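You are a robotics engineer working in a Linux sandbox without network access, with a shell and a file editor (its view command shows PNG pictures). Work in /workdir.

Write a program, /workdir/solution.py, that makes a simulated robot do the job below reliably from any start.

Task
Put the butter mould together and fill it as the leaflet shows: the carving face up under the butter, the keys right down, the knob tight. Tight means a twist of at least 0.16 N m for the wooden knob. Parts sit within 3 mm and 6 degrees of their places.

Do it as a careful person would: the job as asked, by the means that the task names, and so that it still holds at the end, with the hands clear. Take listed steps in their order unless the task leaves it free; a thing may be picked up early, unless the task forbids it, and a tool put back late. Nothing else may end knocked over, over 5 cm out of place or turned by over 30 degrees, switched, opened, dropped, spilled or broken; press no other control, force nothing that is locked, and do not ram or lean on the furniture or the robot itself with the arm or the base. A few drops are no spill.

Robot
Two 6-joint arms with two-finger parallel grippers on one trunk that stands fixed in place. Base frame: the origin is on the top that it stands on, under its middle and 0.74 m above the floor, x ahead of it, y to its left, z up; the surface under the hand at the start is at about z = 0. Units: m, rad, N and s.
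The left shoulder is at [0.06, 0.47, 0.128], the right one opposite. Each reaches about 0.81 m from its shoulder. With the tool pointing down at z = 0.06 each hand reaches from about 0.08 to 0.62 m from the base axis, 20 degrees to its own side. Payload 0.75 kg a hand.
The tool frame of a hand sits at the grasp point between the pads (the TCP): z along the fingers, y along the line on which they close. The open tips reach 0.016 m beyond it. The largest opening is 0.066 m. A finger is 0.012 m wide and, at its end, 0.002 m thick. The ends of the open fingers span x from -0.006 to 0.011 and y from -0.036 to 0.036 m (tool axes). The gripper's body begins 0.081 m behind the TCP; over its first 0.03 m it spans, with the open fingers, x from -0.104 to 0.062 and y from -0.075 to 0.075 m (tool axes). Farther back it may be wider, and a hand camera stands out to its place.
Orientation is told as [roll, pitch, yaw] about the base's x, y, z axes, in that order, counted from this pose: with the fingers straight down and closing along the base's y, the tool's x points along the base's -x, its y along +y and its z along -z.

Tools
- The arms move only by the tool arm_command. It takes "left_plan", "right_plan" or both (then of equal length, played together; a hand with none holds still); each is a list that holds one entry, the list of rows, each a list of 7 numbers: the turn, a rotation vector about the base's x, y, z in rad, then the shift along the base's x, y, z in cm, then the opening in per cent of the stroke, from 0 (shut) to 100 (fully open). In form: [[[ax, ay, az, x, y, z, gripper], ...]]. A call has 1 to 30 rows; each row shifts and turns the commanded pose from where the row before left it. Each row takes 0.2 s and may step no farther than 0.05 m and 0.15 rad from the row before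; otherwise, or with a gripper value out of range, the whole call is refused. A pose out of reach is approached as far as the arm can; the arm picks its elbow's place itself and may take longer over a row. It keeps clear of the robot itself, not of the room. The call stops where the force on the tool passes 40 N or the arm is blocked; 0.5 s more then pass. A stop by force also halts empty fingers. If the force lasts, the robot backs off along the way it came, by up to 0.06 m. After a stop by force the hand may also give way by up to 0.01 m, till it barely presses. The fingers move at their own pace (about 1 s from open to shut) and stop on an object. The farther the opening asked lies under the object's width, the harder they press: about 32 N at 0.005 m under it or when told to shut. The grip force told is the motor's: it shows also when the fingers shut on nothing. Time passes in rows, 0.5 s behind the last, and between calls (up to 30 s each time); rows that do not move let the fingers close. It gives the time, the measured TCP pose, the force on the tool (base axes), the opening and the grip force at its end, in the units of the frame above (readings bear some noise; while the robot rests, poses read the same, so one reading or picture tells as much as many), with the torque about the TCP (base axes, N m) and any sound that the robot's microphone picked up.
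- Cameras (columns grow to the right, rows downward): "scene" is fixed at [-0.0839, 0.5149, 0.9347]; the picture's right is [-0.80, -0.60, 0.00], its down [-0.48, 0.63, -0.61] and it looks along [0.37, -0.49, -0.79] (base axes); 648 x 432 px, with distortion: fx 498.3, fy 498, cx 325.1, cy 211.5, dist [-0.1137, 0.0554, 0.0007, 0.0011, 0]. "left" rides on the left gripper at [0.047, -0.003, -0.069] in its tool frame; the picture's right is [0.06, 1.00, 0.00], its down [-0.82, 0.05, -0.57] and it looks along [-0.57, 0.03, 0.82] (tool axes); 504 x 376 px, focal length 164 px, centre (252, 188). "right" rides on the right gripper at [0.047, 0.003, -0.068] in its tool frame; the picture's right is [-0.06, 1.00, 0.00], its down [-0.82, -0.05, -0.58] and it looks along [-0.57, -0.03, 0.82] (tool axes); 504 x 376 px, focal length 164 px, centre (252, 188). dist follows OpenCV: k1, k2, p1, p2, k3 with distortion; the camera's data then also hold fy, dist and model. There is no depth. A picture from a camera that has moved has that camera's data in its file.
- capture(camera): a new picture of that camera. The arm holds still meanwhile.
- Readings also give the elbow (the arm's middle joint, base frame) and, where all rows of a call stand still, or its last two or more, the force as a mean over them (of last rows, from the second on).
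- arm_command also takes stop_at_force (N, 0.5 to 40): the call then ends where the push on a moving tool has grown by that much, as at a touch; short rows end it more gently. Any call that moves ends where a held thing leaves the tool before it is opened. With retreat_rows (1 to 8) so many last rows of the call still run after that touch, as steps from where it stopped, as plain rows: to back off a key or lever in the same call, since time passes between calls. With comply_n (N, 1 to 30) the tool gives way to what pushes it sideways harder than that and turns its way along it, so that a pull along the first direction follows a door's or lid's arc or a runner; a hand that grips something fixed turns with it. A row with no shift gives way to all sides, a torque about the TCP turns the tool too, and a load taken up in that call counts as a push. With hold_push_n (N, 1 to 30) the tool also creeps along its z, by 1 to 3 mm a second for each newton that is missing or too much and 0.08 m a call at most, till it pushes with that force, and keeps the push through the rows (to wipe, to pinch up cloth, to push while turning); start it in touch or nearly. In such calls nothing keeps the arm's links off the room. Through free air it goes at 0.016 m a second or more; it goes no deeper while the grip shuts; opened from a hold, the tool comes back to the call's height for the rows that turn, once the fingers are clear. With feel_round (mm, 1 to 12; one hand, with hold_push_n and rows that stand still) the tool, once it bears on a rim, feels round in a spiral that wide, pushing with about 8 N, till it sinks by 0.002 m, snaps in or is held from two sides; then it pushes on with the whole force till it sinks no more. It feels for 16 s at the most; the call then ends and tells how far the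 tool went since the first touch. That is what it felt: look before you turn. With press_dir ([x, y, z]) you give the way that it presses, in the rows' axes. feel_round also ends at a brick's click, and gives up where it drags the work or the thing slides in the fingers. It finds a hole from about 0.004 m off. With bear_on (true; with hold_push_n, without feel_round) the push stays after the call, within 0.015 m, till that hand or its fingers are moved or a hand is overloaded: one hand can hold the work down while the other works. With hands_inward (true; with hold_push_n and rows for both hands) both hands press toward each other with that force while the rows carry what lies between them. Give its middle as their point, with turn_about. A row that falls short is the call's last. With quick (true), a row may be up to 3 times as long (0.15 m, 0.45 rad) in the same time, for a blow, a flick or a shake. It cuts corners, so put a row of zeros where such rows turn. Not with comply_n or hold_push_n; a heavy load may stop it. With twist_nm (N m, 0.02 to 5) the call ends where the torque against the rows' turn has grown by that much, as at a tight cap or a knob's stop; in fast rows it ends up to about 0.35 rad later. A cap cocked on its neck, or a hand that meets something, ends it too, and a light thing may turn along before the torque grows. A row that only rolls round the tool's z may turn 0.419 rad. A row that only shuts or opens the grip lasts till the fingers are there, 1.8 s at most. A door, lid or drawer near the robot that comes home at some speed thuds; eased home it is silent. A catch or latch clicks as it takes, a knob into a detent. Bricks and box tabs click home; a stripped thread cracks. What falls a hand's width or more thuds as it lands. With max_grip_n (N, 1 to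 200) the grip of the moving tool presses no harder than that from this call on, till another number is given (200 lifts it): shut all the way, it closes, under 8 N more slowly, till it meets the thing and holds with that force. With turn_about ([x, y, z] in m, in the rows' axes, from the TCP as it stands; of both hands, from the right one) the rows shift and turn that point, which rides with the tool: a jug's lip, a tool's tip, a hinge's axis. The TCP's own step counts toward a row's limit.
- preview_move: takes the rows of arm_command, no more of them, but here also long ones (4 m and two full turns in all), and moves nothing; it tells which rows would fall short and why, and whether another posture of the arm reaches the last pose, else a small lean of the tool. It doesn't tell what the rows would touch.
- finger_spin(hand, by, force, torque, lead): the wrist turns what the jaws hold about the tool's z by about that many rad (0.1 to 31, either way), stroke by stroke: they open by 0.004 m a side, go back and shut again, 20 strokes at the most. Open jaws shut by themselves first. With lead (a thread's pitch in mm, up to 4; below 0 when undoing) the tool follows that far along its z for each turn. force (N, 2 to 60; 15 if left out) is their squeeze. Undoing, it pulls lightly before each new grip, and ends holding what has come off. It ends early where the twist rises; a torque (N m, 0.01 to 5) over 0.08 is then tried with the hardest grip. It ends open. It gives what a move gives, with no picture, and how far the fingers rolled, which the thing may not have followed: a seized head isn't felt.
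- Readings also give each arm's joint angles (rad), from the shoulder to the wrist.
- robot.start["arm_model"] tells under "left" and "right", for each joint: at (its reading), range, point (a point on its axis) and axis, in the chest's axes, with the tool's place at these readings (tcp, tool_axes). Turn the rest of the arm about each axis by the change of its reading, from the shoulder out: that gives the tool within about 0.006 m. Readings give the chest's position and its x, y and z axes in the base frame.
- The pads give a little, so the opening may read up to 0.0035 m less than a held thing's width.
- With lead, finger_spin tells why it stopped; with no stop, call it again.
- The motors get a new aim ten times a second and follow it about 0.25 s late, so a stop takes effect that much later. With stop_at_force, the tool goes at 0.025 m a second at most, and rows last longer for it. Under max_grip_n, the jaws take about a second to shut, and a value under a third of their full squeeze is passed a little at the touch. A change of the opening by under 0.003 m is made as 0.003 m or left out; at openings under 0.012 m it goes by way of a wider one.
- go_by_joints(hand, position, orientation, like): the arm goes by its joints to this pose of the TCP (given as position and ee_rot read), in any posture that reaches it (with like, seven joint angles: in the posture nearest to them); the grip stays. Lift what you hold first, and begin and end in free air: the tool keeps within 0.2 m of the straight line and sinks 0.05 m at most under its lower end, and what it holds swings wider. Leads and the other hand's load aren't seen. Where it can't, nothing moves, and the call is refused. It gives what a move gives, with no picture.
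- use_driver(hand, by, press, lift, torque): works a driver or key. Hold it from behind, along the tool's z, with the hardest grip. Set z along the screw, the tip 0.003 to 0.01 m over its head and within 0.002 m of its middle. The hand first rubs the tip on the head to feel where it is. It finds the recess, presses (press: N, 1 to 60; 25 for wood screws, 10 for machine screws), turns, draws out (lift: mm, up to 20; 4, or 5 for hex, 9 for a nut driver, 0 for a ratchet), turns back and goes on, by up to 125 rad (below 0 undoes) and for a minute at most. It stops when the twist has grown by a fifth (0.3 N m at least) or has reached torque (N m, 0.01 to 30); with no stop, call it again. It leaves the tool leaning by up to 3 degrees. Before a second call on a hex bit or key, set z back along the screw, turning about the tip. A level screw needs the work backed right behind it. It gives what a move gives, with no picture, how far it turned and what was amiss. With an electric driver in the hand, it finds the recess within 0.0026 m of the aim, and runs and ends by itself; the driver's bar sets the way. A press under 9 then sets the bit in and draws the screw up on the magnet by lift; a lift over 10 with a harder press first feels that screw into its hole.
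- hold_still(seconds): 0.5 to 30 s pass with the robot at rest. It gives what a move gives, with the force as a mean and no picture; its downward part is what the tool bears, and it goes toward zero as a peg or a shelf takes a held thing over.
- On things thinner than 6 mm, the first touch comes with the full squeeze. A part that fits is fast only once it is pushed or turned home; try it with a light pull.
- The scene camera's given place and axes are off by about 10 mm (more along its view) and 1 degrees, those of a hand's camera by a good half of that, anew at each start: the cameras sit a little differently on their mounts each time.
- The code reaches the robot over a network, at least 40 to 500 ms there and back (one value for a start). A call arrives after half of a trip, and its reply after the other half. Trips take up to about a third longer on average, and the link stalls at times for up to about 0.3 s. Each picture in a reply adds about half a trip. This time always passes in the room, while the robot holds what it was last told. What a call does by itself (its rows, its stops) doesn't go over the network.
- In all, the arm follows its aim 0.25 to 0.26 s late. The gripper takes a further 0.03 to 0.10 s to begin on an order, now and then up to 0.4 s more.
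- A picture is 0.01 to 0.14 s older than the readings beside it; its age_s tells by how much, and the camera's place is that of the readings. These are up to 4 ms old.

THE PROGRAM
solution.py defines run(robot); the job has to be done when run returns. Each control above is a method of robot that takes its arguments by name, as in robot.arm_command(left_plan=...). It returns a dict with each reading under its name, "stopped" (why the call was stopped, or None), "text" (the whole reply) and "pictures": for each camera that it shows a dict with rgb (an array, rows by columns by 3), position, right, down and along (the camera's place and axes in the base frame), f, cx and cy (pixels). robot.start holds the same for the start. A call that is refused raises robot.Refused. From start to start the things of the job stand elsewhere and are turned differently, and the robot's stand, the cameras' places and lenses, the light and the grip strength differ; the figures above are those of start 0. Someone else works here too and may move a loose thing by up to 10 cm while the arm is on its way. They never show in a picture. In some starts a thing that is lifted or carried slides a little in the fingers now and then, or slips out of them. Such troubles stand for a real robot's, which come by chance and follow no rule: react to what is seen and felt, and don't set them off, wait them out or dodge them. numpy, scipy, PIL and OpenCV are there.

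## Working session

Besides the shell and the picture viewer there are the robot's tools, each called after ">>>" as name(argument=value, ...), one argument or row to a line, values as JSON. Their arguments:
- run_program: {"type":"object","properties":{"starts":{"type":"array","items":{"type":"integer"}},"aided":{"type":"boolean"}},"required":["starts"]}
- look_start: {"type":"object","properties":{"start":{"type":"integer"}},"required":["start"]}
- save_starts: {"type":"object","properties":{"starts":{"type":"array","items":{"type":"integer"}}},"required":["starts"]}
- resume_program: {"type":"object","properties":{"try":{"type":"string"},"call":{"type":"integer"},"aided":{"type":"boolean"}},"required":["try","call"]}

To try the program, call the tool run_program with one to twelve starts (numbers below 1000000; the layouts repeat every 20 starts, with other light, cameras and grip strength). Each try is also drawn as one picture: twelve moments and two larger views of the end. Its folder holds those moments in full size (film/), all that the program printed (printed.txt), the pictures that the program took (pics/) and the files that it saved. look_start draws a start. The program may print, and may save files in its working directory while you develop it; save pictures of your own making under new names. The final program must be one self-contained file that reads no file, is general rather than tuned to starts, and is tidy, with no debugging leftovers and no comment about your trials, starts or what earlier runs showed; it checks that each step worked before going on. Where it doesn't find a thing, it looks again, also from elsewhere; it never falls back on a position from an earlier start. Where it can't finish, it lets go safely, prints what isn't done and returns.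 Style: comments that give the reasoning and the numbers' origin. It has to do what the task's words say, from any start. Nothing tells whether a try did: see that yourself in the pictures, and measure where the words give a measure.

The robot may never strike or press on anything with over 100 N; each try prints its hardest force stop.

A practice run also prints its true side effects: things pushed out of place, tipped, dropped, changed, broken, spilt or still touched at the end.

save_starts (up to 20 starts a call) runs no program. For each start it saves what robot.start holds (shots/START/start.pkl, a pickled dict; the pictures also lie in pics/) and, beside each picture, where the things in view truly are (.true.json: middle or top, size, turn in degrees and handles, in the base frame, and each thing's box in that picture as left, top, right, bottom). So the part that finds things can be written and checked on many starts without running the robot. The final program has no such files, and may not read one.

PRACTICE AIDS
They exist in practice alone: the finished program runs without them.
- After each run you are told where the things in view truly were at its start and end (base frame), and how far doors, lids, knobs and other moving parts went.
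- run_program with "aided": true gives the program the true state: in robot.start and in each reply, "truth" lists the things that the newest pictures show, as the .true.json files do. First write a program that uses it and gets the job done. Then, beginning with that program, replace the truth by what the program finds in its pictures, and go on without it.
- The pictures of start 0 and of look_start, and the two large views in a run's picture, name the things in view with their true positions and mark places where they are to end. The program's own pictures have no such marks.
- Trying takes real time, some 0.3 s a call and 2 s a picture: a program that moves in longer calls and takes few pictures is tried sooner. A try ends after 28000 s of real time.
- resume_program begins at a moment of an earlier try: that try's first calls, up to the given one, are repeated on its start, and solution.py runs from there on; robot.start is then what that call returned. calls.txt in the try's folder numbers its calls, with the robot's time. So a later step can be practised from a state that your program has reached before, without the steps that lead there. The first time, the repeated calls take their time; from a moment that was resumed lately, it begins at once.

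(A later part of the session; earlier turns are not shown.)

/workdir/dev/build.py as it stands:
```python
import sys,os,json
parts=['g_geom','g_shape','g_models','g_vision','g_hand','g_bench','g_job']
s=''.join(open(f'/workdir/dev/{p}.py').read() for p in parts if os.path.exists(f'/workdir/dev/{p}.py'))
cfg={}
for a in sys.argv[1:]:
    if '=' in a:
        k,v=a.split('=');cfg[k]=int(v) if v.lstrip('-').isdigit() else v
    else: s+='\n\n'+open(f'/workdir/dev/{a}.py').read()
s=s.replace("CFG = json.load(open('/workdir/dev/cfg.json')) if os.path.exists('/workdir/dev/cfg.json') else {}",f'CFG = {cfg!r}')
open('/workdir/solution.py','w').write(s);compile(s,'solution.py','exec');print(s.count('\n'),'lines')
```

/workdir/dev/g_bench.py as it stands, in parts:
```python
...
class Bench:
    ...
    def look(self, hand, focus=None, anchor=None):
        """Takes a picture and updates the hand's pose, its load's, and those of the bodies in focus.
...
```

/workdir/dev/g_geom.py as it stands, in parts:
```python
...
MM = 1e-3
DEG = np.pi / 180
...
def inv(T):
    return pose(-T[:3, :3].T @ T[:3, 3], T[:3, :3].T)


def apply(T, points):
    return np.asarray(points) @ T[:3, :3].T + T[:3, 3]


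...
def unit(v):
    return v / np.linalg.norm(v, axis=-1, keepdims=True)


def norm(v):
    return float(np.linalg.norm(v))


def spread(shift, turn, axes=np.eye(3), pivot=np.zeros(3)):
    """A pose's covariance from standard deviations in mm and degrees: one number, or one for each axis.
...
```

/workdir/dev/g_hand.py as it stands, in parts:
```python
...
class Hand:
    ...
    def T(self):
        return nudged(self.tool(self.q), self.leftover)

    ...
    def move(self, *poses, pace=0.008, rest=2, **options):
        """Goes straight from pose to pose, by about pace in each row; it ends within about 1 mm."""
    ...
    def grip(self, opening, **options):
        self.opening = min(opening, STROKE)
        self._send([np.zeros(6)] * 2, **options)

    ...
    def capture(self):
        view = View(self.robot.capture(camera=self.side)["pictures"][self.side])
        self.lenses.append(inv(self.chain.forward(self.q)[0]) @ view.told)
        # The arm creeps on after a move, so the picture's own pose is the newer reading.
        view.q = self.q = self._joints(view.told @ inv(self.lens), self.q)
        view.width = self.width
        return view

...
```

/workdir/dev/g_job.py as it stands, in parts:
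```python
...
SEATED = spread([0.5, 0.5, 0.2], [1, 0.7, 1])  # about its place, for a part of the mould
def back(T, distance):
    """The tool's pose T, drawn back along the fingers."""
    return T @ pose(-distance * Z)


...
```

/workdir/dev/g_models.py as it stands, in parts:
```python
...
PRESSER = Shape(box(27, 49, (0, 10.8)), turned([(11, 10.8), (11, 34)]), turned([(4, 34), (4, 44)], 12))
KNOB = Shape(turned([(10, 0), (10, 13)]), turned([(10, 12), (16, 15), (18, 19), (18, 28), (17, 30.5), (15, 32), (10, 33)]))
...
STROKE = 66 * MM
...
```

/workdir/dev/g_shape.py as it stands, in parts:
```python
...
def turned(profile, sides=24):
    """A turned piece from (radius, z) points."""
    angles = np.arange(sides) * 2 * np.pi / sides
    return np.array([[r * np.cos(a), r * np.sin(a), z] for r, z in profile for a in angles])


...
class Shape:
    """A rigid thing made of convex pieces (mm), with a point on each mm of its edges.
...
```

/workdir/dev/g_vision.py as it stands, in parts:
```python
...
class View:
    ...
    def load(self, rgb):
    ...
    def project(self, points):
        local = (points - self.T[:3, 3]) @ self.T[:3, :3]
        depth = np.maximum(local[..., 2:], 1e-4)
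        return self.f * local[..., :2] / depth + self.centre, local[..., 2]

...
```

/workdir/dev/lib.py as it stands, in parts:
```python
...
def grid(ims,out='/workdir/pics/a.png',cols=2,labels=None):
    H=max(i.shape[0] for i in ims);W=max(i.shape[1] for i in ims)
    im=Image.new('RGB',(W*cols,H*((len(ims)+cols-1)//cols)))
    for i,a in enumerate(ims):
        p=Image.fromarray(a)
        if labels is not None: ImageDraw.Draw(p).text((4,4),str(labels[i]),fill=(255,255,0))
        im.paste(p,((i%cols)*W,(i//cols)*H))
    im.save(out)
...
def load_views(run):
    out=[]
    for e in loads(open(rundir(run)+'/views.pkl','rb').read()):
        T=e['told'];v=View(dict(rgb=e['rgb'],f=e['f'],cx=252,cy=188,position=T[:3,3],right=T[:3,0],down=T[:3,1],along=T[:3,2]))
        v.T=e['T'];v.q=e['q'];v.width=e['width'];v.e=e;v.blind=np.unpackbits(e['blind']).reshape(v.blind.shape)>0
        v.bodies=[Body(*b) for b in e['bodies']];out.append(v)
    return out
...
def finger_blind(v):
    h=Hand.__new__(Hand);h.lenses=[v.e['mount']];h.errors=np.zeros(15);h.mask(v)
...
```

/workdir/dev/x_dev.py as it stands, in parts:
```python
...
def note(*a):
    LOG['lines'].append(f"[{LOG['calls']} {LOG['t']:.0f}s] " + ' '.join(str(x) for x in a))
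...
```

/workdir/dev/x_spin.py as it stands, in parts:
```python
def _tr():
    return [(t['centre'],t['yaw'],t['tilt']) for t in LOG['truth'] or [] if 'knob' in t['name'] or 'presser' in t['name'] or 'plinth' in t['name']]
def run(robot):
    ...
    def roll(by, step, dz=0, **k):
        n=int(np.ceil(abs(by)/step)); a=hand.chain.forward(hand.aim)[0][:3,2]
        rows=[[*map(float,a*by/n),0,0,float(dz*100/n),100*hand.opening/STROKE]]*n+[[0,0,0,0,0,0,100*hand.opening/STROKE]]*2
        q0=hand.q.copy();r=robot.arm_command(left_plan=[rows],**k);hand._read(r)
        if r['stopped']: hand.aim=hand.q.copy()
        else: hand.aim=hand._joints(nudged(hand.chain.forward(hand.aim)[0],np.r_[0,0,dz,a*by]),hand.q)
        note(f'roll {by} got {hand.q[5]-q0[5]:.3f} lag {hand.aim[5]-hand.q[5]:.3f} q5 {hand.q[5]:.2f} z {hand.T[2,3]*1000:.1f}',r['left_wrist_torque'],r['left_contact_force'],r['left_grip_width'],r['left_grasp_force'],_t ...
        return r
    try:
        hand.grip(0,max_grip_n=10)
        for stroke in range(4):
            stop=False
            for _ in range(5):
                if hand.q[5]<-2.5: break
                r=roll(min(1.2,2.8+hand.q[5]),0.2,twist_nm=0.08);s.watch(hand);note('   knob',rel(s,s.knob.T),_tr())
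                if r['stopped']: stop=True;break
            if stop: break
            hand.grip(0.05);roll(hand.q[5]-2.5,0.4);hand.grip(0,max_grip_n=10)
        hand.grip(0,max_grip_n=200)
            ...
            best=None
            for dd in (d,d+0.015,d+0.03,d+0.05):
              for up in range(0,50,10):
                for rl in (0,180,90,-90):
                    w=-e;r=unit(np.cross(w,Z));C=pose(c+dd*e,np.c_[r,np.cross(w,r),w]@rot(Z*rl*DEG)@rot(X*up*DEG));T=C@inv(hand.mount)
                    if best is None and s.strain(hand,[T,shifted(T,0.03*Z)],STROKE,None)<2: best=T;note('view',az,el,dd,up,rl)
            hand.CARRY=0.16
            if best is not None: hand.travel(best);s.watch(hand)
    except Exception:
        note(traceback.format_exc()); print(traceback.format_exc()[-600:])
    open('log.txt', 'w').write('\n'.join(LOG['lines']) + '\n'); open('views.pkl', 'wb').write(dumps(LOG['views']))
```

```bash
cd /workdir && grep -E "roll|  knob|grip|STOP|SOUND|view" runs/026_start1/log.txt | grep -v go_by | sed -E 's/ +/ /g; s/\[\(\[0.335, 0.015, 0.011\], -90.0, 0\), //' | cut -c1-180 | head -70
```

```text
[1 907s] grip 0 -> 0.0347 10.9
[2 910s] roll 0.6682971405988951 got -0.664 lag -0.005 q5 -2.80 z 147.1 [-0.2, -0.09, 0.07] [-0.2, 1.7, 0.9] 0.0347 11.1 ([0.332, 0.017, 0.094], -90.0, 0), ([0.332, 0.017, 0.128], 
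[3 910s] knob [-0.37 0.55 89.98] [-0.63 0.34 51.75] ([0.332, 0.017, 0.094], -90.0, 0), ([0.332, 0.017, 0.128], 149.0, 0)]
[4 912s] grip 0.05 -> 0.0497 0.1
[5 917s] roll -5.299019412846821 got 5.289 lag 0.008 q5 2.49 z 145.6 [-0.02, -0.04, -0.02] [0.0, 0.1, -0.1] 0.0497 0.1 ([0.332, 0.017, 0.094], -90.0, 0), ([0.332, 0.017, 0.128], 14
[6 919s] grip 0 -> 0.035 9.2
[7 922s] roll 1.2 got -1.190 lag -0.007 q5 1.31 z 148.0 [0.04, 0.03, 0.06] [4.6, -5.9, 2.1] 0.035 8.9 ([0.334, 0.016, 0.096], -93.0, 1), ([0.333, 0.016, 0.13], 81.0, 1)]
[8 922s] knob [-1.07 0.72 90.37] [ 0.94 -1.47 -73.08] ([0.334, 0.016, 0.096], -92.0, 1), ([0.333, 0.016, 0.13], 81.0, 1)]
[9 926s] roll 1.2 got -1.200 lag -0.007 q5 0.11 z 146.4 [-0.22, -0.15, 0.06] [-3.7, 7.0, 0.2] 0.035 8.6 ([0.334, 0.017, 0.095], -93.0, 1), ([0.333, 0.017, 0.129], 12.0, 1)]
[10 926s] knob [-1.26 1.37 91.06] [-1.9 -0.51 38.08] ([0.334, 0.017, 0.096], -93.0, 1), ([0.333, 0.017, 0.129], 12.0, 1)]
[11 930s] roll 1.2 got -1.203 lag -0.003 q5 -1.10 z 147.6 [0.06, 0.09, 0.06] [1.9, -2.3, 1.4] 0.035 9.5 ([0.334, 0.016, 0.096], -93.0, 1), ([0.334, 0.017, 0.129], -56.0, 1)]
[12 930s] knob [ 0.09 1.43 90.77] [ -2. 0.31 -30.55] ([0.334, 0.016, 0.096], -93.0, 1), ([0.334, 0.017, 0.129], -56.0, 1)]
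[13 933s] roll 1.2 got -1.201 lag -0.002 q5 -2.30 z 146.5 [-0.25, -0.11, 0.09] [-3.4, 4.6, -0.9] 0.035 9.1 ([0.333, 0.017, 0.095], -92.0, 1), ([0.333, 0.017, 0.128], -125.0, 1)]
[14 933s] knob [-0.7 1.94 90.14] [ 1.55 1.76 80.46] ([0.333, 0.017, 0.095], -92.0, 1), ([0.333, 0.017, 0.128], -125.0, 1)]
[15 936s] roll 0.5002153679921539 got -0.501 lag -0.002 q5 -2.80 z 146.8 [0.13, 0.13, 0.06] [4.1, -5.3, 1.1] 0.035 9.0 ([0.334, 0.017, 0.095], -92.0, 1), ([0.334, 0.017, 0.128], -1
[16 936s] knob [-0.11 1.46 89.41] [ 1.27 1.24 51.65] ([0.334, 0.017, 0.095], -92.0, 1), ([0.334, 0.017, 0.128], -154.0, 1)]
[17 940s] grip 0.05 -> 0.05 0.0
[18 944s] roll -5.300399335298923 got 5.295 lag 0.004 q5 2.49 z 147.3 [0.2, 0.07, 0.0] [1.3, -3.6, 2.2] 0.05 0.1 ([0.334, 0.016, 0.094], -91.0, 0), ([0.334, 0.016, 0.127], -153.0, 
[19 946s] grip 0 -> 0.0347 9.2
[20 949s] roll 1.2 got -1.191 lag -0.005 q5 1.30 z 147.6 [-0.19, -0.13, 0.06] [-2.8, 3.6, 0.2] 0.0347 9.0 ([0.333, 0.016, 0.095], -92.0, 1), ([0.333, 0.017, 0.127], 140.0, 1)]
[21 949s] knob [-2.04 0.62 89.3 ] [ 0.67 -0.91 -73.29] ([0.333, 0.016, 0.095], -92.0, 1), ([0.333, 0.017, 0.127], 140.0, 1)]
[22 952s] roll 1.2 got -1.202 lag -0.002 q5 0.10 z 147.3 [0.04, 0.08, 0.02] [0.9, 0.6, -0.5] 0.0347 8.7 ([0.333, 0.017, 0.095], -92.0, 1), ([0.333, 0.017, 0.127], 72.0, 1)]
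[23 952s] knob [-1.79 1.83 89.62] [-1.42 -0.45 37.74] ([0.333, 0.017, 0.095], -92.0, 1), ([0.333, 0.017, 0.127], 72.0, 1)]
[24 956s] roll 1.2 got -1.196 lag -0.007 q5 -1.09 z 148.2 [-0.2, -0.13, 0.06] [-2.4, 5.1, 0.2] 0.0347 8.7 ([0.333, 0.017, 0.095], -92.0, 1), ([0.334, 0.017, 0.127], 3.0, 1)]
[25 956s] knob [-0.27 1.82 89.39] [ -1.63 0.27 -30.51] ([0.333, 0.017, 0.095], -92.0, 1), ([0.334, 0.017, 0.127], 3.0, 1)]
[26 960s] roll 1.2 got -1.202 lag -0.003 q5 -2.30 z 147.8 [-0.13, -0.06, 0.08] [-2.2, 5.0, 0.3] 0.0347 9.0 ([0.334, 0.016, 0.095], -93.0, 1), ([0.334, 0.017, 0.127], -66.0, 1)]
[27 960s] knob [-0.01 1.23 89.63] [ 0.82 1.53 80.37] ([0.334, 0.016, 0.095], -93.0, 1), ([0.334, 0.017, 0.127], -66.0, 1)]
[28 963s] roll 0.5005349771198264 got -0.497 lag -0.006 q5 -2.80 z 147.0 [0.0, 0.01, 0.07] [3.1, -3.4, 1.0] 0.0347 9.0 ([0.334, 0.016, 0.094], -93.0, 1), ([0.334, 0.017, 0.126], -9
[29 963s] knob [ 0.25 0.74 88.17] [ 0.76 1.16 51.7 ] ([0.334, 0.016, 0.094], -93.0, 1), ([0.334, 0.017, 0.126], -94.0, 1)]
[30 966s] grip 0.05 -> 0.0497 0.1
[31 970s] roll -5.296185385406417 got 5.283 lag 0.007 q5 2.49 z 147.0 [-0.02, 0.0, -0.03] [2.9, -5.1, 1.9] 0.0497 0.0 ([0.335, 0.016, 0.094], -91.0, 0), ([0.335, 0.016, 0.126], -93
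[32 972s] grip 0 -> 0.035 8.4
[33 975s] roll 1.2 got -1.193 lag 0.000 q5 1.29 z 148.1 [-0.22, -0.18, 0.06] [-6.0, 8.8, -0.1] 0.035 8.9 ([0.333, 0.017, 0.095], -91.0, 1), ([0.332, 0.017, 0.127], -160.0, 1)]
[34 975s] knob [-2.34 0.87 88.16] [ 0.79 -0.92 -73.79] ([0.333, 0.017, 0.096], -91.0, 1), ([0.332, 0.017, 0.127], -160.0, 1)]
[35 979s] roll 1.2 got -1.196 lag -0.002 q5 0.10 z 147.6 [0.03, 0.0, 0.04] [1.3, -1.3, 0.4] 0.035 8.7 ([0.334, 0.017, 0.096], -93.0, 2), ([0.333, 0.017, 0.127], 132.0, 2)]
[36 979s] knob [-1.62 1.84 89.51] [-1.74 -0.59 37.55] ([0.334, 0.017, 0.096], -93.0, 2), ([0.333, 0.017, 0.127], 132.0, 2)]
[37 983s] roll 1.2 got -1.197 lag -0.004 q5 -1.10 z 148.8 [0.05, 0.04, 0.06] [1.5, -0.1, -0.2] 0.035 8.5 ([0.334, 0.017, 0.096], -92.0, 2), ([0.334, 0.018, 0.127], 63.0, 2)]
[38 983s] knob [-0.02 1.82 88.8 ] [ -2.32 0.25 -30.99] ([0.334, 0.017, 0.096], -92.0, 2), ([0.334, 0.018, 0.127], 63.0, 2)]
[39 986s] roll 1.2 got -1.202 lag 0.000 q5 -2.31 z 148.4 [-0.24, -0.13, 0.07] [-5.4, 7.7, -0.6] 0.035 9.1 ([0.334, 0.017, 0.096], -93.0, 1), ([0.334, 0.017, 0.127], -6.0, 1)]
[40 986s] knob [-0.52 1.33 89.18] [ 1.49 2.17 79.83] ([0.334, 0.017, 0.096], -93.0, 1), ([0.334, 0.017, 0.127], -6.0, 1)]
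[41 989s] roll 0.4920156714938866 got -0.484 lag -0.006 q5 -2.79 z 148.2 [-0.23, -0.07, 0.05] [-4.5, 8.2, -0.2] 0.035 8.9 ([0.334, 0.016, 0.096], -93.0, 1), ([0.334, 0.016, 0.127],
[42 989s] knob [-0.55 1.1 88.85] [ 1.37 1.56 51.67] ([0.334, 0.016, 0.097], -93.0, 1), ([0.334, 0.016, 0.127], -34.0, 1)]
[43 992s] grip 0.05 -> 0.05 0.0
[44 996s] roll -5.294632006093541 got 5.281 lag 0.010 q5 2.49 z 147.9 [0.15, 0.07, -0.02] [1.9, -3.2, 2.0] 0.05 0.1 ([0.335, 0.016, 0.094], -92.0, 0), ([0.335, 0.016, 0.125], -32.0
[45 999s] grip 0 -> 0.035 8.6
[46 1000s] grip 0 -> 0.0344 24.8
[47 1002s] roll 0.04 got -0.031 lag 0.001 q5 2.46 z 147.9 [-0.14, -0.1, 0.04] [-3.0, 4.5, 0.7] 0.0344 25.0 ([0.333, 0.016, 0.094], -91.0, 0), ([0.333, 0.016, 0.125], -33.0, 0)]
[49 1005s] roll 0.04 got -0.042 lag 0.003 q5 2.41 z 148.0 [0.0, 0.01, 0.03] [2.8, -5.1, 1.4] 0.0344 24.4 ([0.333, 0.016, 0.094], -91.0, 0), ([0.333, 0.016, 0.125], -35.0, 0)]
[51 1007s] roll 0.04 got -0.032 lag -0.003 q5 2.38 z 148.0 [-0.11, -0.09, 0.06] [-2.9, 3.4, 0.1] 0.0344 24.6 ([0.333, 0.016, 0.094], -92.0, 0), ([0.333, 0.016, 0.125], -37.0, 0)]
[53 1010s] roll 0.04 got -0.044 lag 0.002 q5 2.34 z 147.9 [0.04, 0.08, 0.04] [4.4, -6.8, 1.4] 0.0344 24.4 ([0.333, 0.016, 0.094], -92.0, 0), ([0.333, 0.016, 0.125], -40.0, 0)]
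[55 1012s] roll 0.04 got -0.035 lag -0.002 q5 2.30 z 147.9 [-0.14, -0.12, 0.04] [-1.5, 4.2, 0.1] 0.0344 24.4 ([0.333, 0.016, 0.094], -92.0, 0), ([0.333, 0.016, 0.125], -42.0, 0)]
[57 1015s] roll 0.04 got -0.038 lag -0.002 q5 2.26 z 147.9 [0.04, 0.03, 0.04] [3.1, -4.7, 2.6] 0.0344 24.1 ([0.333, 0.016, 0.094], -92.0, 0), ([0.333, 0.016, 0.125], -44.0, 0)]
[59 1017s] roll 0.04 got -0.036 lag -0.005 q5 2.22 z 148.0 [-0.18, -0.13, 0.05] [-2.5, 4.5, -0.9] 0.0344 24.8 ([0.333, 0.016, 0.094], -92.0, 0), ([0.333, 0.016, 0.125], -46.0, 0)]
[61 1020s] roll 0.04 got -0.048 lag 0.005 q5 2.17 z 148.1 [-0.12, -0.1, 0.04] [-2.6, 4.0, 0.0] 0.0344 25.0 ([0.333, 0.016, 0.094], -92.0, 0), ([0.333, 0.016, 0.125], -49.0, 0)]
[63 1022s] roll 0.04 got -0.035 lag -0.001 q5 2.14 z 148.2 [-0.14, -0.08, 0.04] [-2.0, 4.2, 0.8] 0.0344 24.5 ([0.333, 0.016, 0.094], -92.0, 0), ([0.333, 0.016, 0.125], -51.0, 0)]
[65 1025s] roll 0.04 got -0.038 lag -0.001 q5 2.10 z 148.2 [0.01, 0.0, 0.04] [1.0, 0.8, 0.5] 0.0344 24.7 ([0.333, 0.016, 0.094], -92.0, 0), ([0.333, 0.016, 0.125], -53.0, 0)]
[67 1027s] roll 0.04 got -0.038 lag -0.003 q5 2.06 z 147.9 [-0.15, -0.07, 0.04] [-1.9, 3.1, 0.5] 0.0344 24.6 ([0.333, 0.016, 0.094], -92.0, 0), ([0.333, 0.016, 0.125], -56.0, 0)]
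[69 1030s] roll 0.04 got -0.046 lag 0.004 q5 2.01 z 147.9 [0.03, 0.05, 0.05] [3.7, -5.9, 2.0] 0.0344 23.7 ([0.333, 0.016, 0.094], -92.0, 0), ([0.333, 0.016, 0.125], -58.0, 0)]
[71 1034s] grip 0.066 -> 0.066 0.1
[73 1037s] view 90 5 0.075 0 180
[76 1048s] view 60 15 0.075 0 180
[78 1053s] view 120 25 0.07 0 180
[80 1060s] view 90 45 0.06 0 180
```

```bash
cd /workdir && cat > dev/t14.py <<'EOF'
exec(open('/workdir/dev/lib.py').read())
V=load_views('026')[-4:];ims=[]
for v in V:
    K=[b for b in v.bodies if b.shape is KNOB][0];PR=[b for b in v.bodies if b.shape is PRESSER][0];finger_blind(v)
    c=apply(PR.T,[0,0,.034]);e=v.T[:3,3]-c;el=np.arcsin(unit(e)[2])/DEG
    w=unit(-e*[1,1,0]);r=np.cross(w,Z);gx=np.arange(-25,25,0.1)*MM;gz=np.arange(45,-15,-0.1)*MM
    P=c+gx[None,:,None]*r+gz[:,None,None]*Z
    im=cv2.remap(v.rgb,v.project(P)[0].astype(np.float32),None,cv2.INTER_CUBIC);im=(255*(im/255.)**0.7).astype(np.uint8)
    for x in range(-20,21,5):
        for z in range(-10,45,5): cv2.circle(im,(int((x+25)*10),int((45-z)*10)),1,(0,255,255),-1)
    cv2.line(im,(0,450),(20,450),(255,0,0));ims.append(im);print(el,norm(e),apply(inv(PR.T),K.T[:3,3])/MM)
grid(ims,cols=4)
EOF
python3 dev/t14.py
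```

```text
18.699275777476867 0.07914058385064936 [-0.1  -0.55 38.87]
26.34353258743609 0.0810389659804686 [ 0.07  0.17 39.13]
35.22846404822705 0.07865153037209956 [-0.19  0.35 39.  ]
55.00753362861786 0.07205447644972912 [-0.25  0.65 38.18]
```

View /workdir/pics/a.png

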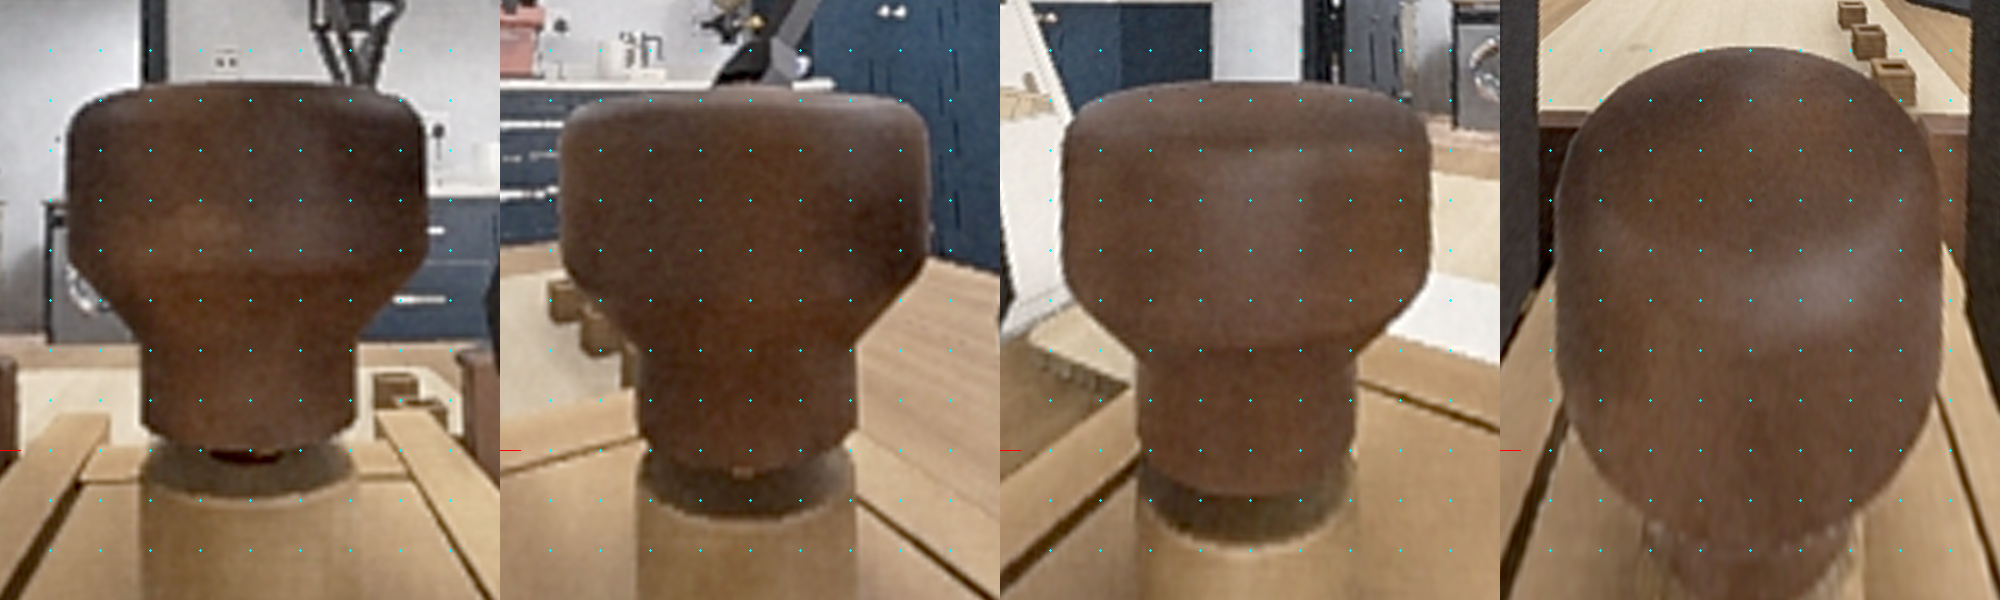

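```bash
cd /workdir && python3 - <<'EOF'
p='dev/g_models.py';s=open(p).read()
i=s.index('KNOB = ');j=s.index('\n',i)
s=s[:i]+"KNOB = Shape(turned([(11, 0), (11, 8)]), turned([(11, 8), (17.2, 15), (18, 17), (18, 29), (17, 31), (15, 32.2), (7, 33)]))"+s[j:]
open(p,'w').write(s)
p='dev/x_spin.py';s=open(p).read()
i=s.index("        hand.grip(0,max_grip_n=10)\n");j=s.index("    except Exception")
s=s[:i]+'''        hand.grip(0,max_grip_n=10);hand.load.home=hand.load.T;hand.load=None
        for stroke in range(8):
            stop=False
            for _ in range(2):
                if hand.q[5]<-2.5: break
                by=min(2.7,2.8+hand.q[5]);r=roll(by,0.14,-by/6.28*0.00125,twist_nm=0.1)
                if r['stopped']: stop=True;break
            if stop: break
            hand.grip(0.05);roll(hand.q[5]-2.5,0.4);s.look(hand,{s.knob:spread([1,1,4],[0.1,0.1,1]),s.presser:SEATED},s.plinth);hand.grip(0,max_grip_n=10)
        hand.grip(0.05);roll(hand.q[5]-1.5,0.4);s.look(hand,{s.knob:spread([1,1,4],[0.1,0.1,1]),s.presser:SEATED},s.plinth)
        hand.grip(0,max_grip_n=200)
        for i in range(25):
            r=roll(0.04,0.02);hand.capture();note('  knob',_tr())
            if abs(r['left_wrist_torque'][2])>0.9 or r['stopped']: break
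        hand.grip(STROKE)
        hand.move(back(hand.T,0.035))
'''+s[j:]
s=s.replace(",r['left_grasp_force'],_tr())",",r['left_grasp_force'])")
open(p,'w').write(s)
EOF
python3 dev/build.py x_dev x_spin resume=024_start1
```

```text
1364 lines
```

>>> resume_program(
  try="024_start1",
  call=387,
  aided=true,
)

```text
start 1: the program ran to its end; ended at 1138 s after 104 calls; force stops 0; side effects: none; picture: runs/027_start1/film.png
truly, at the start (base frame, m): mould plinth middle [0.335, 0.015, 0.011], turned -90.0 degrees; end board middle [0.302, 0.25, 0.045], turned -90.0 degrees; side board middle [0.262, 0.38, 0.041], turned -90.0 degrees; end board middle [0.302, 0.18, 0.045], turned -90.0 degrees; side board middle [0.347, 0.38, 0.041], turned -90.0 degrees; walnut key middle [0.25, -0.155, 0.046], turned -90.0 degrees; walnut key middle [0.25, -0.215, 0.046], turned -90.0 degrees; walnut key middle [0.25, -0.275, 0.046], turned -90.0 degrees; walnut key middle [0.25, -0.335, 0.046], turned -90.0 degrees; carved block middle [0.453, 0.277, 0.016], turned 24.0 degrees; butter block middle [0.365, -0.195, 0.029], turned -90.0 degrees; presser plate middle [0.334, -0.331, 0.032], turned -70.0 degrees; wooden knob middle [0.472, -0.26, 0.027], turned -90.0 degrees; butter board middle [0.362, -0.28, 0.016], turned -90.0 degrees; mould board middle [0.362, 0.31, 0.011], turned -90.0 degrees; butter mould leaflet middle [0.636, 0.022, 0.133], turned -90.0 degrees
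truly, at the end (base frame, m): mould plinth middle [0.334, 0.015, 0.011], turned -90.0 degrees; end board middle [0.334, -0.044, 0.049], turned -91.0 degrees; side board middle [0.369, 0.015, 0.053], turned -91.0 degrees; end board middle [0.335, 0.074, 0.049], turned -91.0 degrees; side board middle [0.3, 0.016, 0.053], turned -91.0 degrees; walnut key middle [0.385, 0.074, 0.066], turned -91.0 degrees; walnut key middle [0.284, 0.075, 0.066], turned 89.0 degrees; walnut key middle [0.384, -0.044, 0.066], turned -91.0 degrees; walnut key middle [0.283, -0.043, 0.066], turned 89.0 degrees; butter block middle [0.333, 0.015, 0.053], turned -91.0 degrees; presser plate middle [0.334, 0.015, 0.094], turned -92.0 degrees; wooden knob middle [0.334, 0.015, 0.121], turned -176.0 degrees; butter mould leaflet middle [0.636, 0.022, 0.133], turned -90.0 degrees; butter board middle [0.362, -0.28, 0.016], turned -90.0 degrees; mould board middle [0.362, 0.31, 0.011], turned -90.0 degrees
```

```bash
cd /workdir && grep -E "roll|  knob|STOP|SOUND| k 0| p 0" runs/027_start1/log.txt | grep -v go_by | sed -E 's/ +/ /g; s/\[\(\[0.335, 0.015, 0.011\], -90.0, 0\), //' | cut -c1-150 | tail -75
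```

```text
 k 0.79 at [ 0.61 -0.17 -4.81 -0. 0. -0.09]
 p 0.86 at [-0.23 -0.06 0.2 -1.05 -0.04 -1.03]
[25 988s] roll 2.7 got -2.690 lag -0.007 q5 -0.21 z 150.3 [-0.07, -0.03, 0.09] [-0.5, 0.8, 0.1] 0.035 9.0
[26 994s] roll 2.592304543984824 got -2.592 lag -0.008 q5 -2.80 z 149.2 [-0.14, -0.05, 0.03] [-4.0, 5.5, 0.0] 0.035 8.5
[28 1000s] roll -5.2989558099949665 got 5.286 lag 0.004 q5 2.49 z 147.7 [-0.22, -0.08, -0.08] [-2.4, 3.7, -2.8] 0.05 0.0
 k 0.78 at [ 0.59 -0.03 -5.97 -0. 0. -0.12]
 p 0.85 at [-0.18 0.03 0.23 -1.02 -0.01 -1.12]
[31 1009s] roll 2.7 got -2.693 lag -0.008 q5 -0.20 z 151.9 [0.07, 0.09, 0.04] [1.1, -0.6, 1.8] 0.0347 9.8
[32 1014s] roll 2.5995869902166167 got -2.602 lag -0.005 q5 -2.80 z 149.5 [0.02, 0.0, 0.06] [-0.7, 0.9, -0.6] 0.0347 9.0
[34 1020s] roll -5.30792553668665 got 5.307 lag 0.001 q5 2.50 z 147.3 [-0.15, -0.15, 0.0] [-4.5, 7.9, -3.5] 0.0497 0.1
 k 0.79 at [-0.01 -0.33 -6.92 -0. 0. -0.08]
 p 0.84 at [-0.53 0. 0.18 -1.06 -0.02 -0.56]
[37 1029s] roll 2.7 got -2.692 lag -0.009 q5 -0.19 z 148.2 [-0.19, -0.12, 0.09] [-4.7, 8.1, 0.3] 0.0351 9.4
[38 1035s] roll 2.6092368300837214 got -2.605 lag -0.013 q5 -2.80 z 149.1 [0.21, 0.13, 0.07] [1.0, -1.4, -0.2] 0.035 9.0
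[40 1040s] roll -5.300098784241191 got 5.290 lag 0.001 q5 2.49 z 148.5 [-0.13, -0.05, 0.0] [-1.7, 4.6, -1.7] 0.05 0.0
 k 0.79 at [ 0.42 -0.67 -8.07 0. -0. 0.04]
 p 0.83 at [-0.3 -0.16 0.22 -0.86 -0.01 -0.95]
[43 1049s] roll 2.7 got -2.689 lag -0.013 q5 -0.20 z 151.2 [-0.18, -0.1, 0.05] [-6.1, 10.6, -4.5] 0.0348 8.0
[44 1054s] roll 2.6042681416836144 got -2.599 lag -0.019 q5 -2.79 z 150.7 [-0.01, -0.01, 0.19] [0.8, -0.1, -0.5] 0.0348 7.9
[46 1060s] roll -5.307373103723519 got 5.301 lag 0.000 q5 2.49 z 146.4 [0.07, 0.13, 0.0] [4.5, -7.5, 2.8] 0.0498 0.0
 k 0.78 at [ 0.49 -0.19 -8.88 -0. 0.01 0.01]
 p 0.83 at [-0.22 -0.05 0.24 -1.17 0.02 -1.09]
[50 1067s] roll 0.9985991985227352 got -0.992 lag -0.012 q5 1.51 z 149.0 [-0.17, -0.06, 0.0] [-6.3, 9.4, -4.6] 0.0497 0.0
 k 0.76 at [-0.47 -0.29 -9.17 0. -0. -0.06]
 p 0.85 at [-1.42 0.62 0.12 -0.41 0.8 -0.36]
[53 1071s] roll 0.04 got -0.033 lag -0.014 q5 1.47 z 149.1 [-0.16, -0.1, 0.14] [-3.2, 4.0, 0.6] 0.0345 25.6
[54 1071s] knob ([0.333, 0.016, 0.094], -92.0, 0), ([0.333, 0.016, 0.121], -155.0, 0)]
[55 1074s] roll 0.04 got -0.038 lag -0.015 q5 1.43 z 149.1 [0.02, 0.03, 0.13] [4.2, -5.8, 2.0] 0.0345 26.3
[56 1074s] knob ([0.334, 0.016, 0.094], -93.0, 1), ([0.333, 0.016, 0.121], -157.0, 1)]
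[57 1076s] roll 0.04 got -0.036 lag -0.019 q5 1.39 z 149.0 [0.2, 0.17, 0.15] [7.1, -9.2, 6.5] 0.0345 26.2
[58 1076s] knob ([0.334, 0.016, 0.094], -93.0, 0), ([0.334, 0.016, 0.121], -159.0, 0)]
[59 1079s] roll 0.04 got -0.034 lag -0.024 q5 1.36 z 149.0 [0.05, 0.05, 0.25] [4.2, -5.9, 3.3] 0.0345 25.6
[60 1079s] knob ([0.334, 0.016, 0.094], -93.0, 0), ([0.334, 0.016, 0.121], -161.0, 0)]
[61 1081s] roll 0.04 got -0.040 lag -0.024 q5 1.32 z 148.9 [0.17, 0.12, 0.21] [5.2, -9.5, 5.4] 0.0345 25.9
[62 1081s] knob ([0.334, 0.016, 0.094], -93.0, 1), ([0.334, 0.016, 0.121], -164.0, 1)]
[63 1084s] roll 0.04 got -0.038 lag -0.025 q5 1.28 z 148.8 [0.1, 0.04, 0.3] [4.1, -6.6, 4.2] 0.0345 25.9
[64 1084s] knob [([0.334, 0.015, 0.011], -90.0, 0), ([0.334, 0.016, 0.094], -94.0, 1), ([0.334, 0.016, 0.121], -166.0, 1)]
[65 1086s] roll 0.04 got -0.041 lag -0.025 q5 1.24 z 148.7 [0.23, 0.17, 0.3] [6.2, -10.1, 7.3] 0.0345 25.6
[66 1086s] knob [([0.334, 0.015, 0.011], -90.0, 0), ([0.334, 0.016, 0.094], -94.0, 0), ([0.334, 0.016, 0.12], -167.0, 0)]
[67 1089s] roll 0.04 got -0.043 lag -0.021 q5 1.20 z 148.6 [0.09, 0.06, 0.23] [2.8, -5.7, 3.6] 0.0345 26.1
[68 1089s] knob [([0.334, 0.015, 0.011], -90.0, 0), ([0.334, 0.016, 0.094], -94.0, 0), ([0.334, 0.016, 0.12], -167.0, 0)]
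[69 1092s] roll 0.04 got -0.044 lag -0.018 q5 1.15 z 148.6 [0.1, 0.05, 0.16] [3.2, -5.5, 3.1] 0.0344 26.2
[70 1092s] knob [([0.334, 0.015, 0.011], -90.0, 0), ([0.334, 0.016, 0.094], -94.0, 0), ([0.334, 0.016, 0.12], -167.0, 0)]
[71 1094s] roll 0.04 got -0.042 lag -0.015 q5 1.11 z 148.7 [-0.1, -0.1, 0.1] [-3.3, 4.9, 0.7] 0.0344 26.0
[72 1094s] knob [([0.334, 0.015, 0.011], -90.0, 0), ([0.334, 0.016, 0.094], -93.0, 0), ([0.334, 0.016, 0.121], -167.0, 0)]
[73 1097s] roll 0.04 got -0.037 lag -0.017 q5 1.07 z 148.8 [0.07, 0.03, 0.14] [3.9, -5.1, 2.4] 0.0343 26.1
[74 1097s] knob [([0.334, 0.015, 0.011], -90.0, 0), ([0.334, 0.016, 0.094], -93.0, 0), ([0.334, 0.016, 0.121], -167.0, 0)]
[75 1099s] roll 0.04 got -0.030 lag -0.026 q5 1.04 z 148.7 [0.09, 0.01, 0.22] [3.7, -5.5, 2.5] 0.0342 26.3
[76 1099s] knob [([0.334, 0.015, 0.011], -90.0, 0), ([0.334, 0.016, 0.094], -94.0, 0), ([0.334, 0.016, 0.121], -167.0, 0)]
[77 1102s] roll 0.04 got -0.042 lag -0.024 q5 1.00 z 148.8 [0.04, 0.02, 0.26] [-1.5, 0.4, -1.1] 0.0342 25.4
[78 1102s] knob [([0.334, 0.015, 0.011], -90.0, 0), ([0.334, 0.016, 0.094], -94.0, 0), ([0.334, 0.016, 0.121], -169.0, 0)]
[79 1104s] roll 0.04 got -0.041 lag -0.022 q5 0.96 z 148.8 [0.06, 0.0, 0.31] [2.3, -4.8, 2.8] 0.0343 25.7
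[80 1104s] knob [([0.334, 0.015, 0.011], -90.0, 0), ([0.334, 0.016, 0.094], -94.0, 0), ([0.334, 0.016, 0.121], -170.0, 0)]
[81 1107s] roll 0.04 got -0.030 lag -0.031 q5 0.93 z 148.7 [0.05, 0.01, 0.32] [2.0, -5.2, 2.5] 0.0343 25.6
[82 1107s] knob [([0.334, 0.015, 0.011], -90.0, 0), ([0.334, 0.016, 0.094], -94.0, 0), ([0.334, 0.016, 0.121], -172.0, 0)]
[83 1110s] roll 0.04 got -0.046 lag -0.024 q5 0.88 z 148.8 [-0.15, -0.09, 0.35] [-3.3, 4.5, -0.1] 0.0343 26.1
[84 1110s] knob [([0.334, 0.015, 0.011], -90.0, 0), ([0.334, 0.016, 0.094], -94.0, 0), ([0.334, 0.016, 0.121], -174.0, 0)]
[85 1112s] roll 0.04 got -0.036 lag -0.028 q5 0.84 z 149.3 [0.05, 0.02, 0.35] [-1.1, 1.1, -0.2] 0.0343 25.5
[86 1112s] knob [([0.334, 0.015, 0.011], -90.0, 0), ([0.334, 0.016, 0.095], -94.0, 1), ([0.333, 0.016, 0.121], -176.0, 1)]
[87 1115s] roll 0.04 got -0.039 lag -0.028 q5 0.80 z 149.4 [-0.12, -0.09, 0.4] [-3.8, 5.2, 0.3] 0.0343 25.8
[88 1115s] knob [([0.334, 0.015, 0.011], -90.0, 0), ([0.334, 0.016, 0.095], -94.0, 1), ([0.333, 0.016, 0.122], -178.0, 1)]
[89 1117s] roll 0.04 got -0.035 lag -0.032 q5 0.77 z 149.5 [-0.06, 0.0, 0.43] [-1.1, 1.4, -0.2] 0.0344 26.2
[90 1117s] knob [([0.334, 0.015, 0.011], -90.0, 0), ([0.334, 0.016, 0.095], -94.0, 1), ([0.334, 0.016, 0.122], -178.0, 1)]
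[91 1120s] roll 0.04 got -0.043 lag -0.028 q5 0.72 z 149.5 [0.03, -0.01, 0.32] [-0.7, 1.3, 0.7] 0.0344 26.0
[92 1120s] knob [([0.334, 0.015, 0.011], -90.0, 0), ([0.334, 0.016, 0.095], -94.0, 1), ([0.333, 0.016, 0.122], -178.0, 1)]
[93 1122s] roll 0.04 got -0.047 lag -0.021 q5 0.68 z 149.5 [0.04, 0.01, 0.25] [-0.2, 1.9, -0.2] 0.0345 26.1
[94 1122s] knob [([0.334, 0.015, 0.011], -90.0, 0), ([0.334, 0.016, 0.095], -94.0, 1), ([0.334, 0.016, 0.121], -178.0, 1)]
[95 1125s] roll 0.04 got -0.034 lag -0.026 q5 0.64 z 149.6 [-0.17, -0.09, 0.25] [-6.8, 10.9, -0.5] 0.0345 25.7
[96 1125s] knob [([0.334, 0.015, 0.011], -90.0, 0), ([0.334, 0.016, 0.095], -94.0, 1), ([0.334, 0.016, 0.122], -178.0, 1)]
[97 1127s] roll 0.04 got -0.044 lag -0.020 q5 0.60 z 149.8 [-0.16, -0.1, 0.19] [-6.8, 9.9, 0.5] 0.0344 26.2
[98 1127s] knob [([0.334, 0.015, 0.011], -90.0, 0), ([0.334, 0.016, 0.095], -94.0, 1), ([0.334, 0.016, 0.122], -178.0, 1)]
[99 1130s] roll 0.04 got -0.048 lag -0.011 q5 0.55 z 149.9 [0.13, 0.11, 0.12] [2.4, -2.6, 3.0] 0.0344 25.8
[100 1130s] knob [([0.334, 0.015, 0.011], -90.0, 0), ([0.334, 0.015, 0.095], -94.0, 1), ([0.334, 0.016, 0.122], -177.0, 1)]
[101 1132s] roll 0.04 got -0.030 lag -0.020 q5 0.52 z 149.7 [-0.01, 0.0, 0.16] [-0.2, 0.2, -0.5] 0.0343 26.0
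[102 1132s] knob [([0.334, 0.015, 0.011], -90.0, 0), ([0.334, 0.015, 0.095], -94.0, 1), ([0.334, 0.016, 0.122], -177.0, 1)]
```

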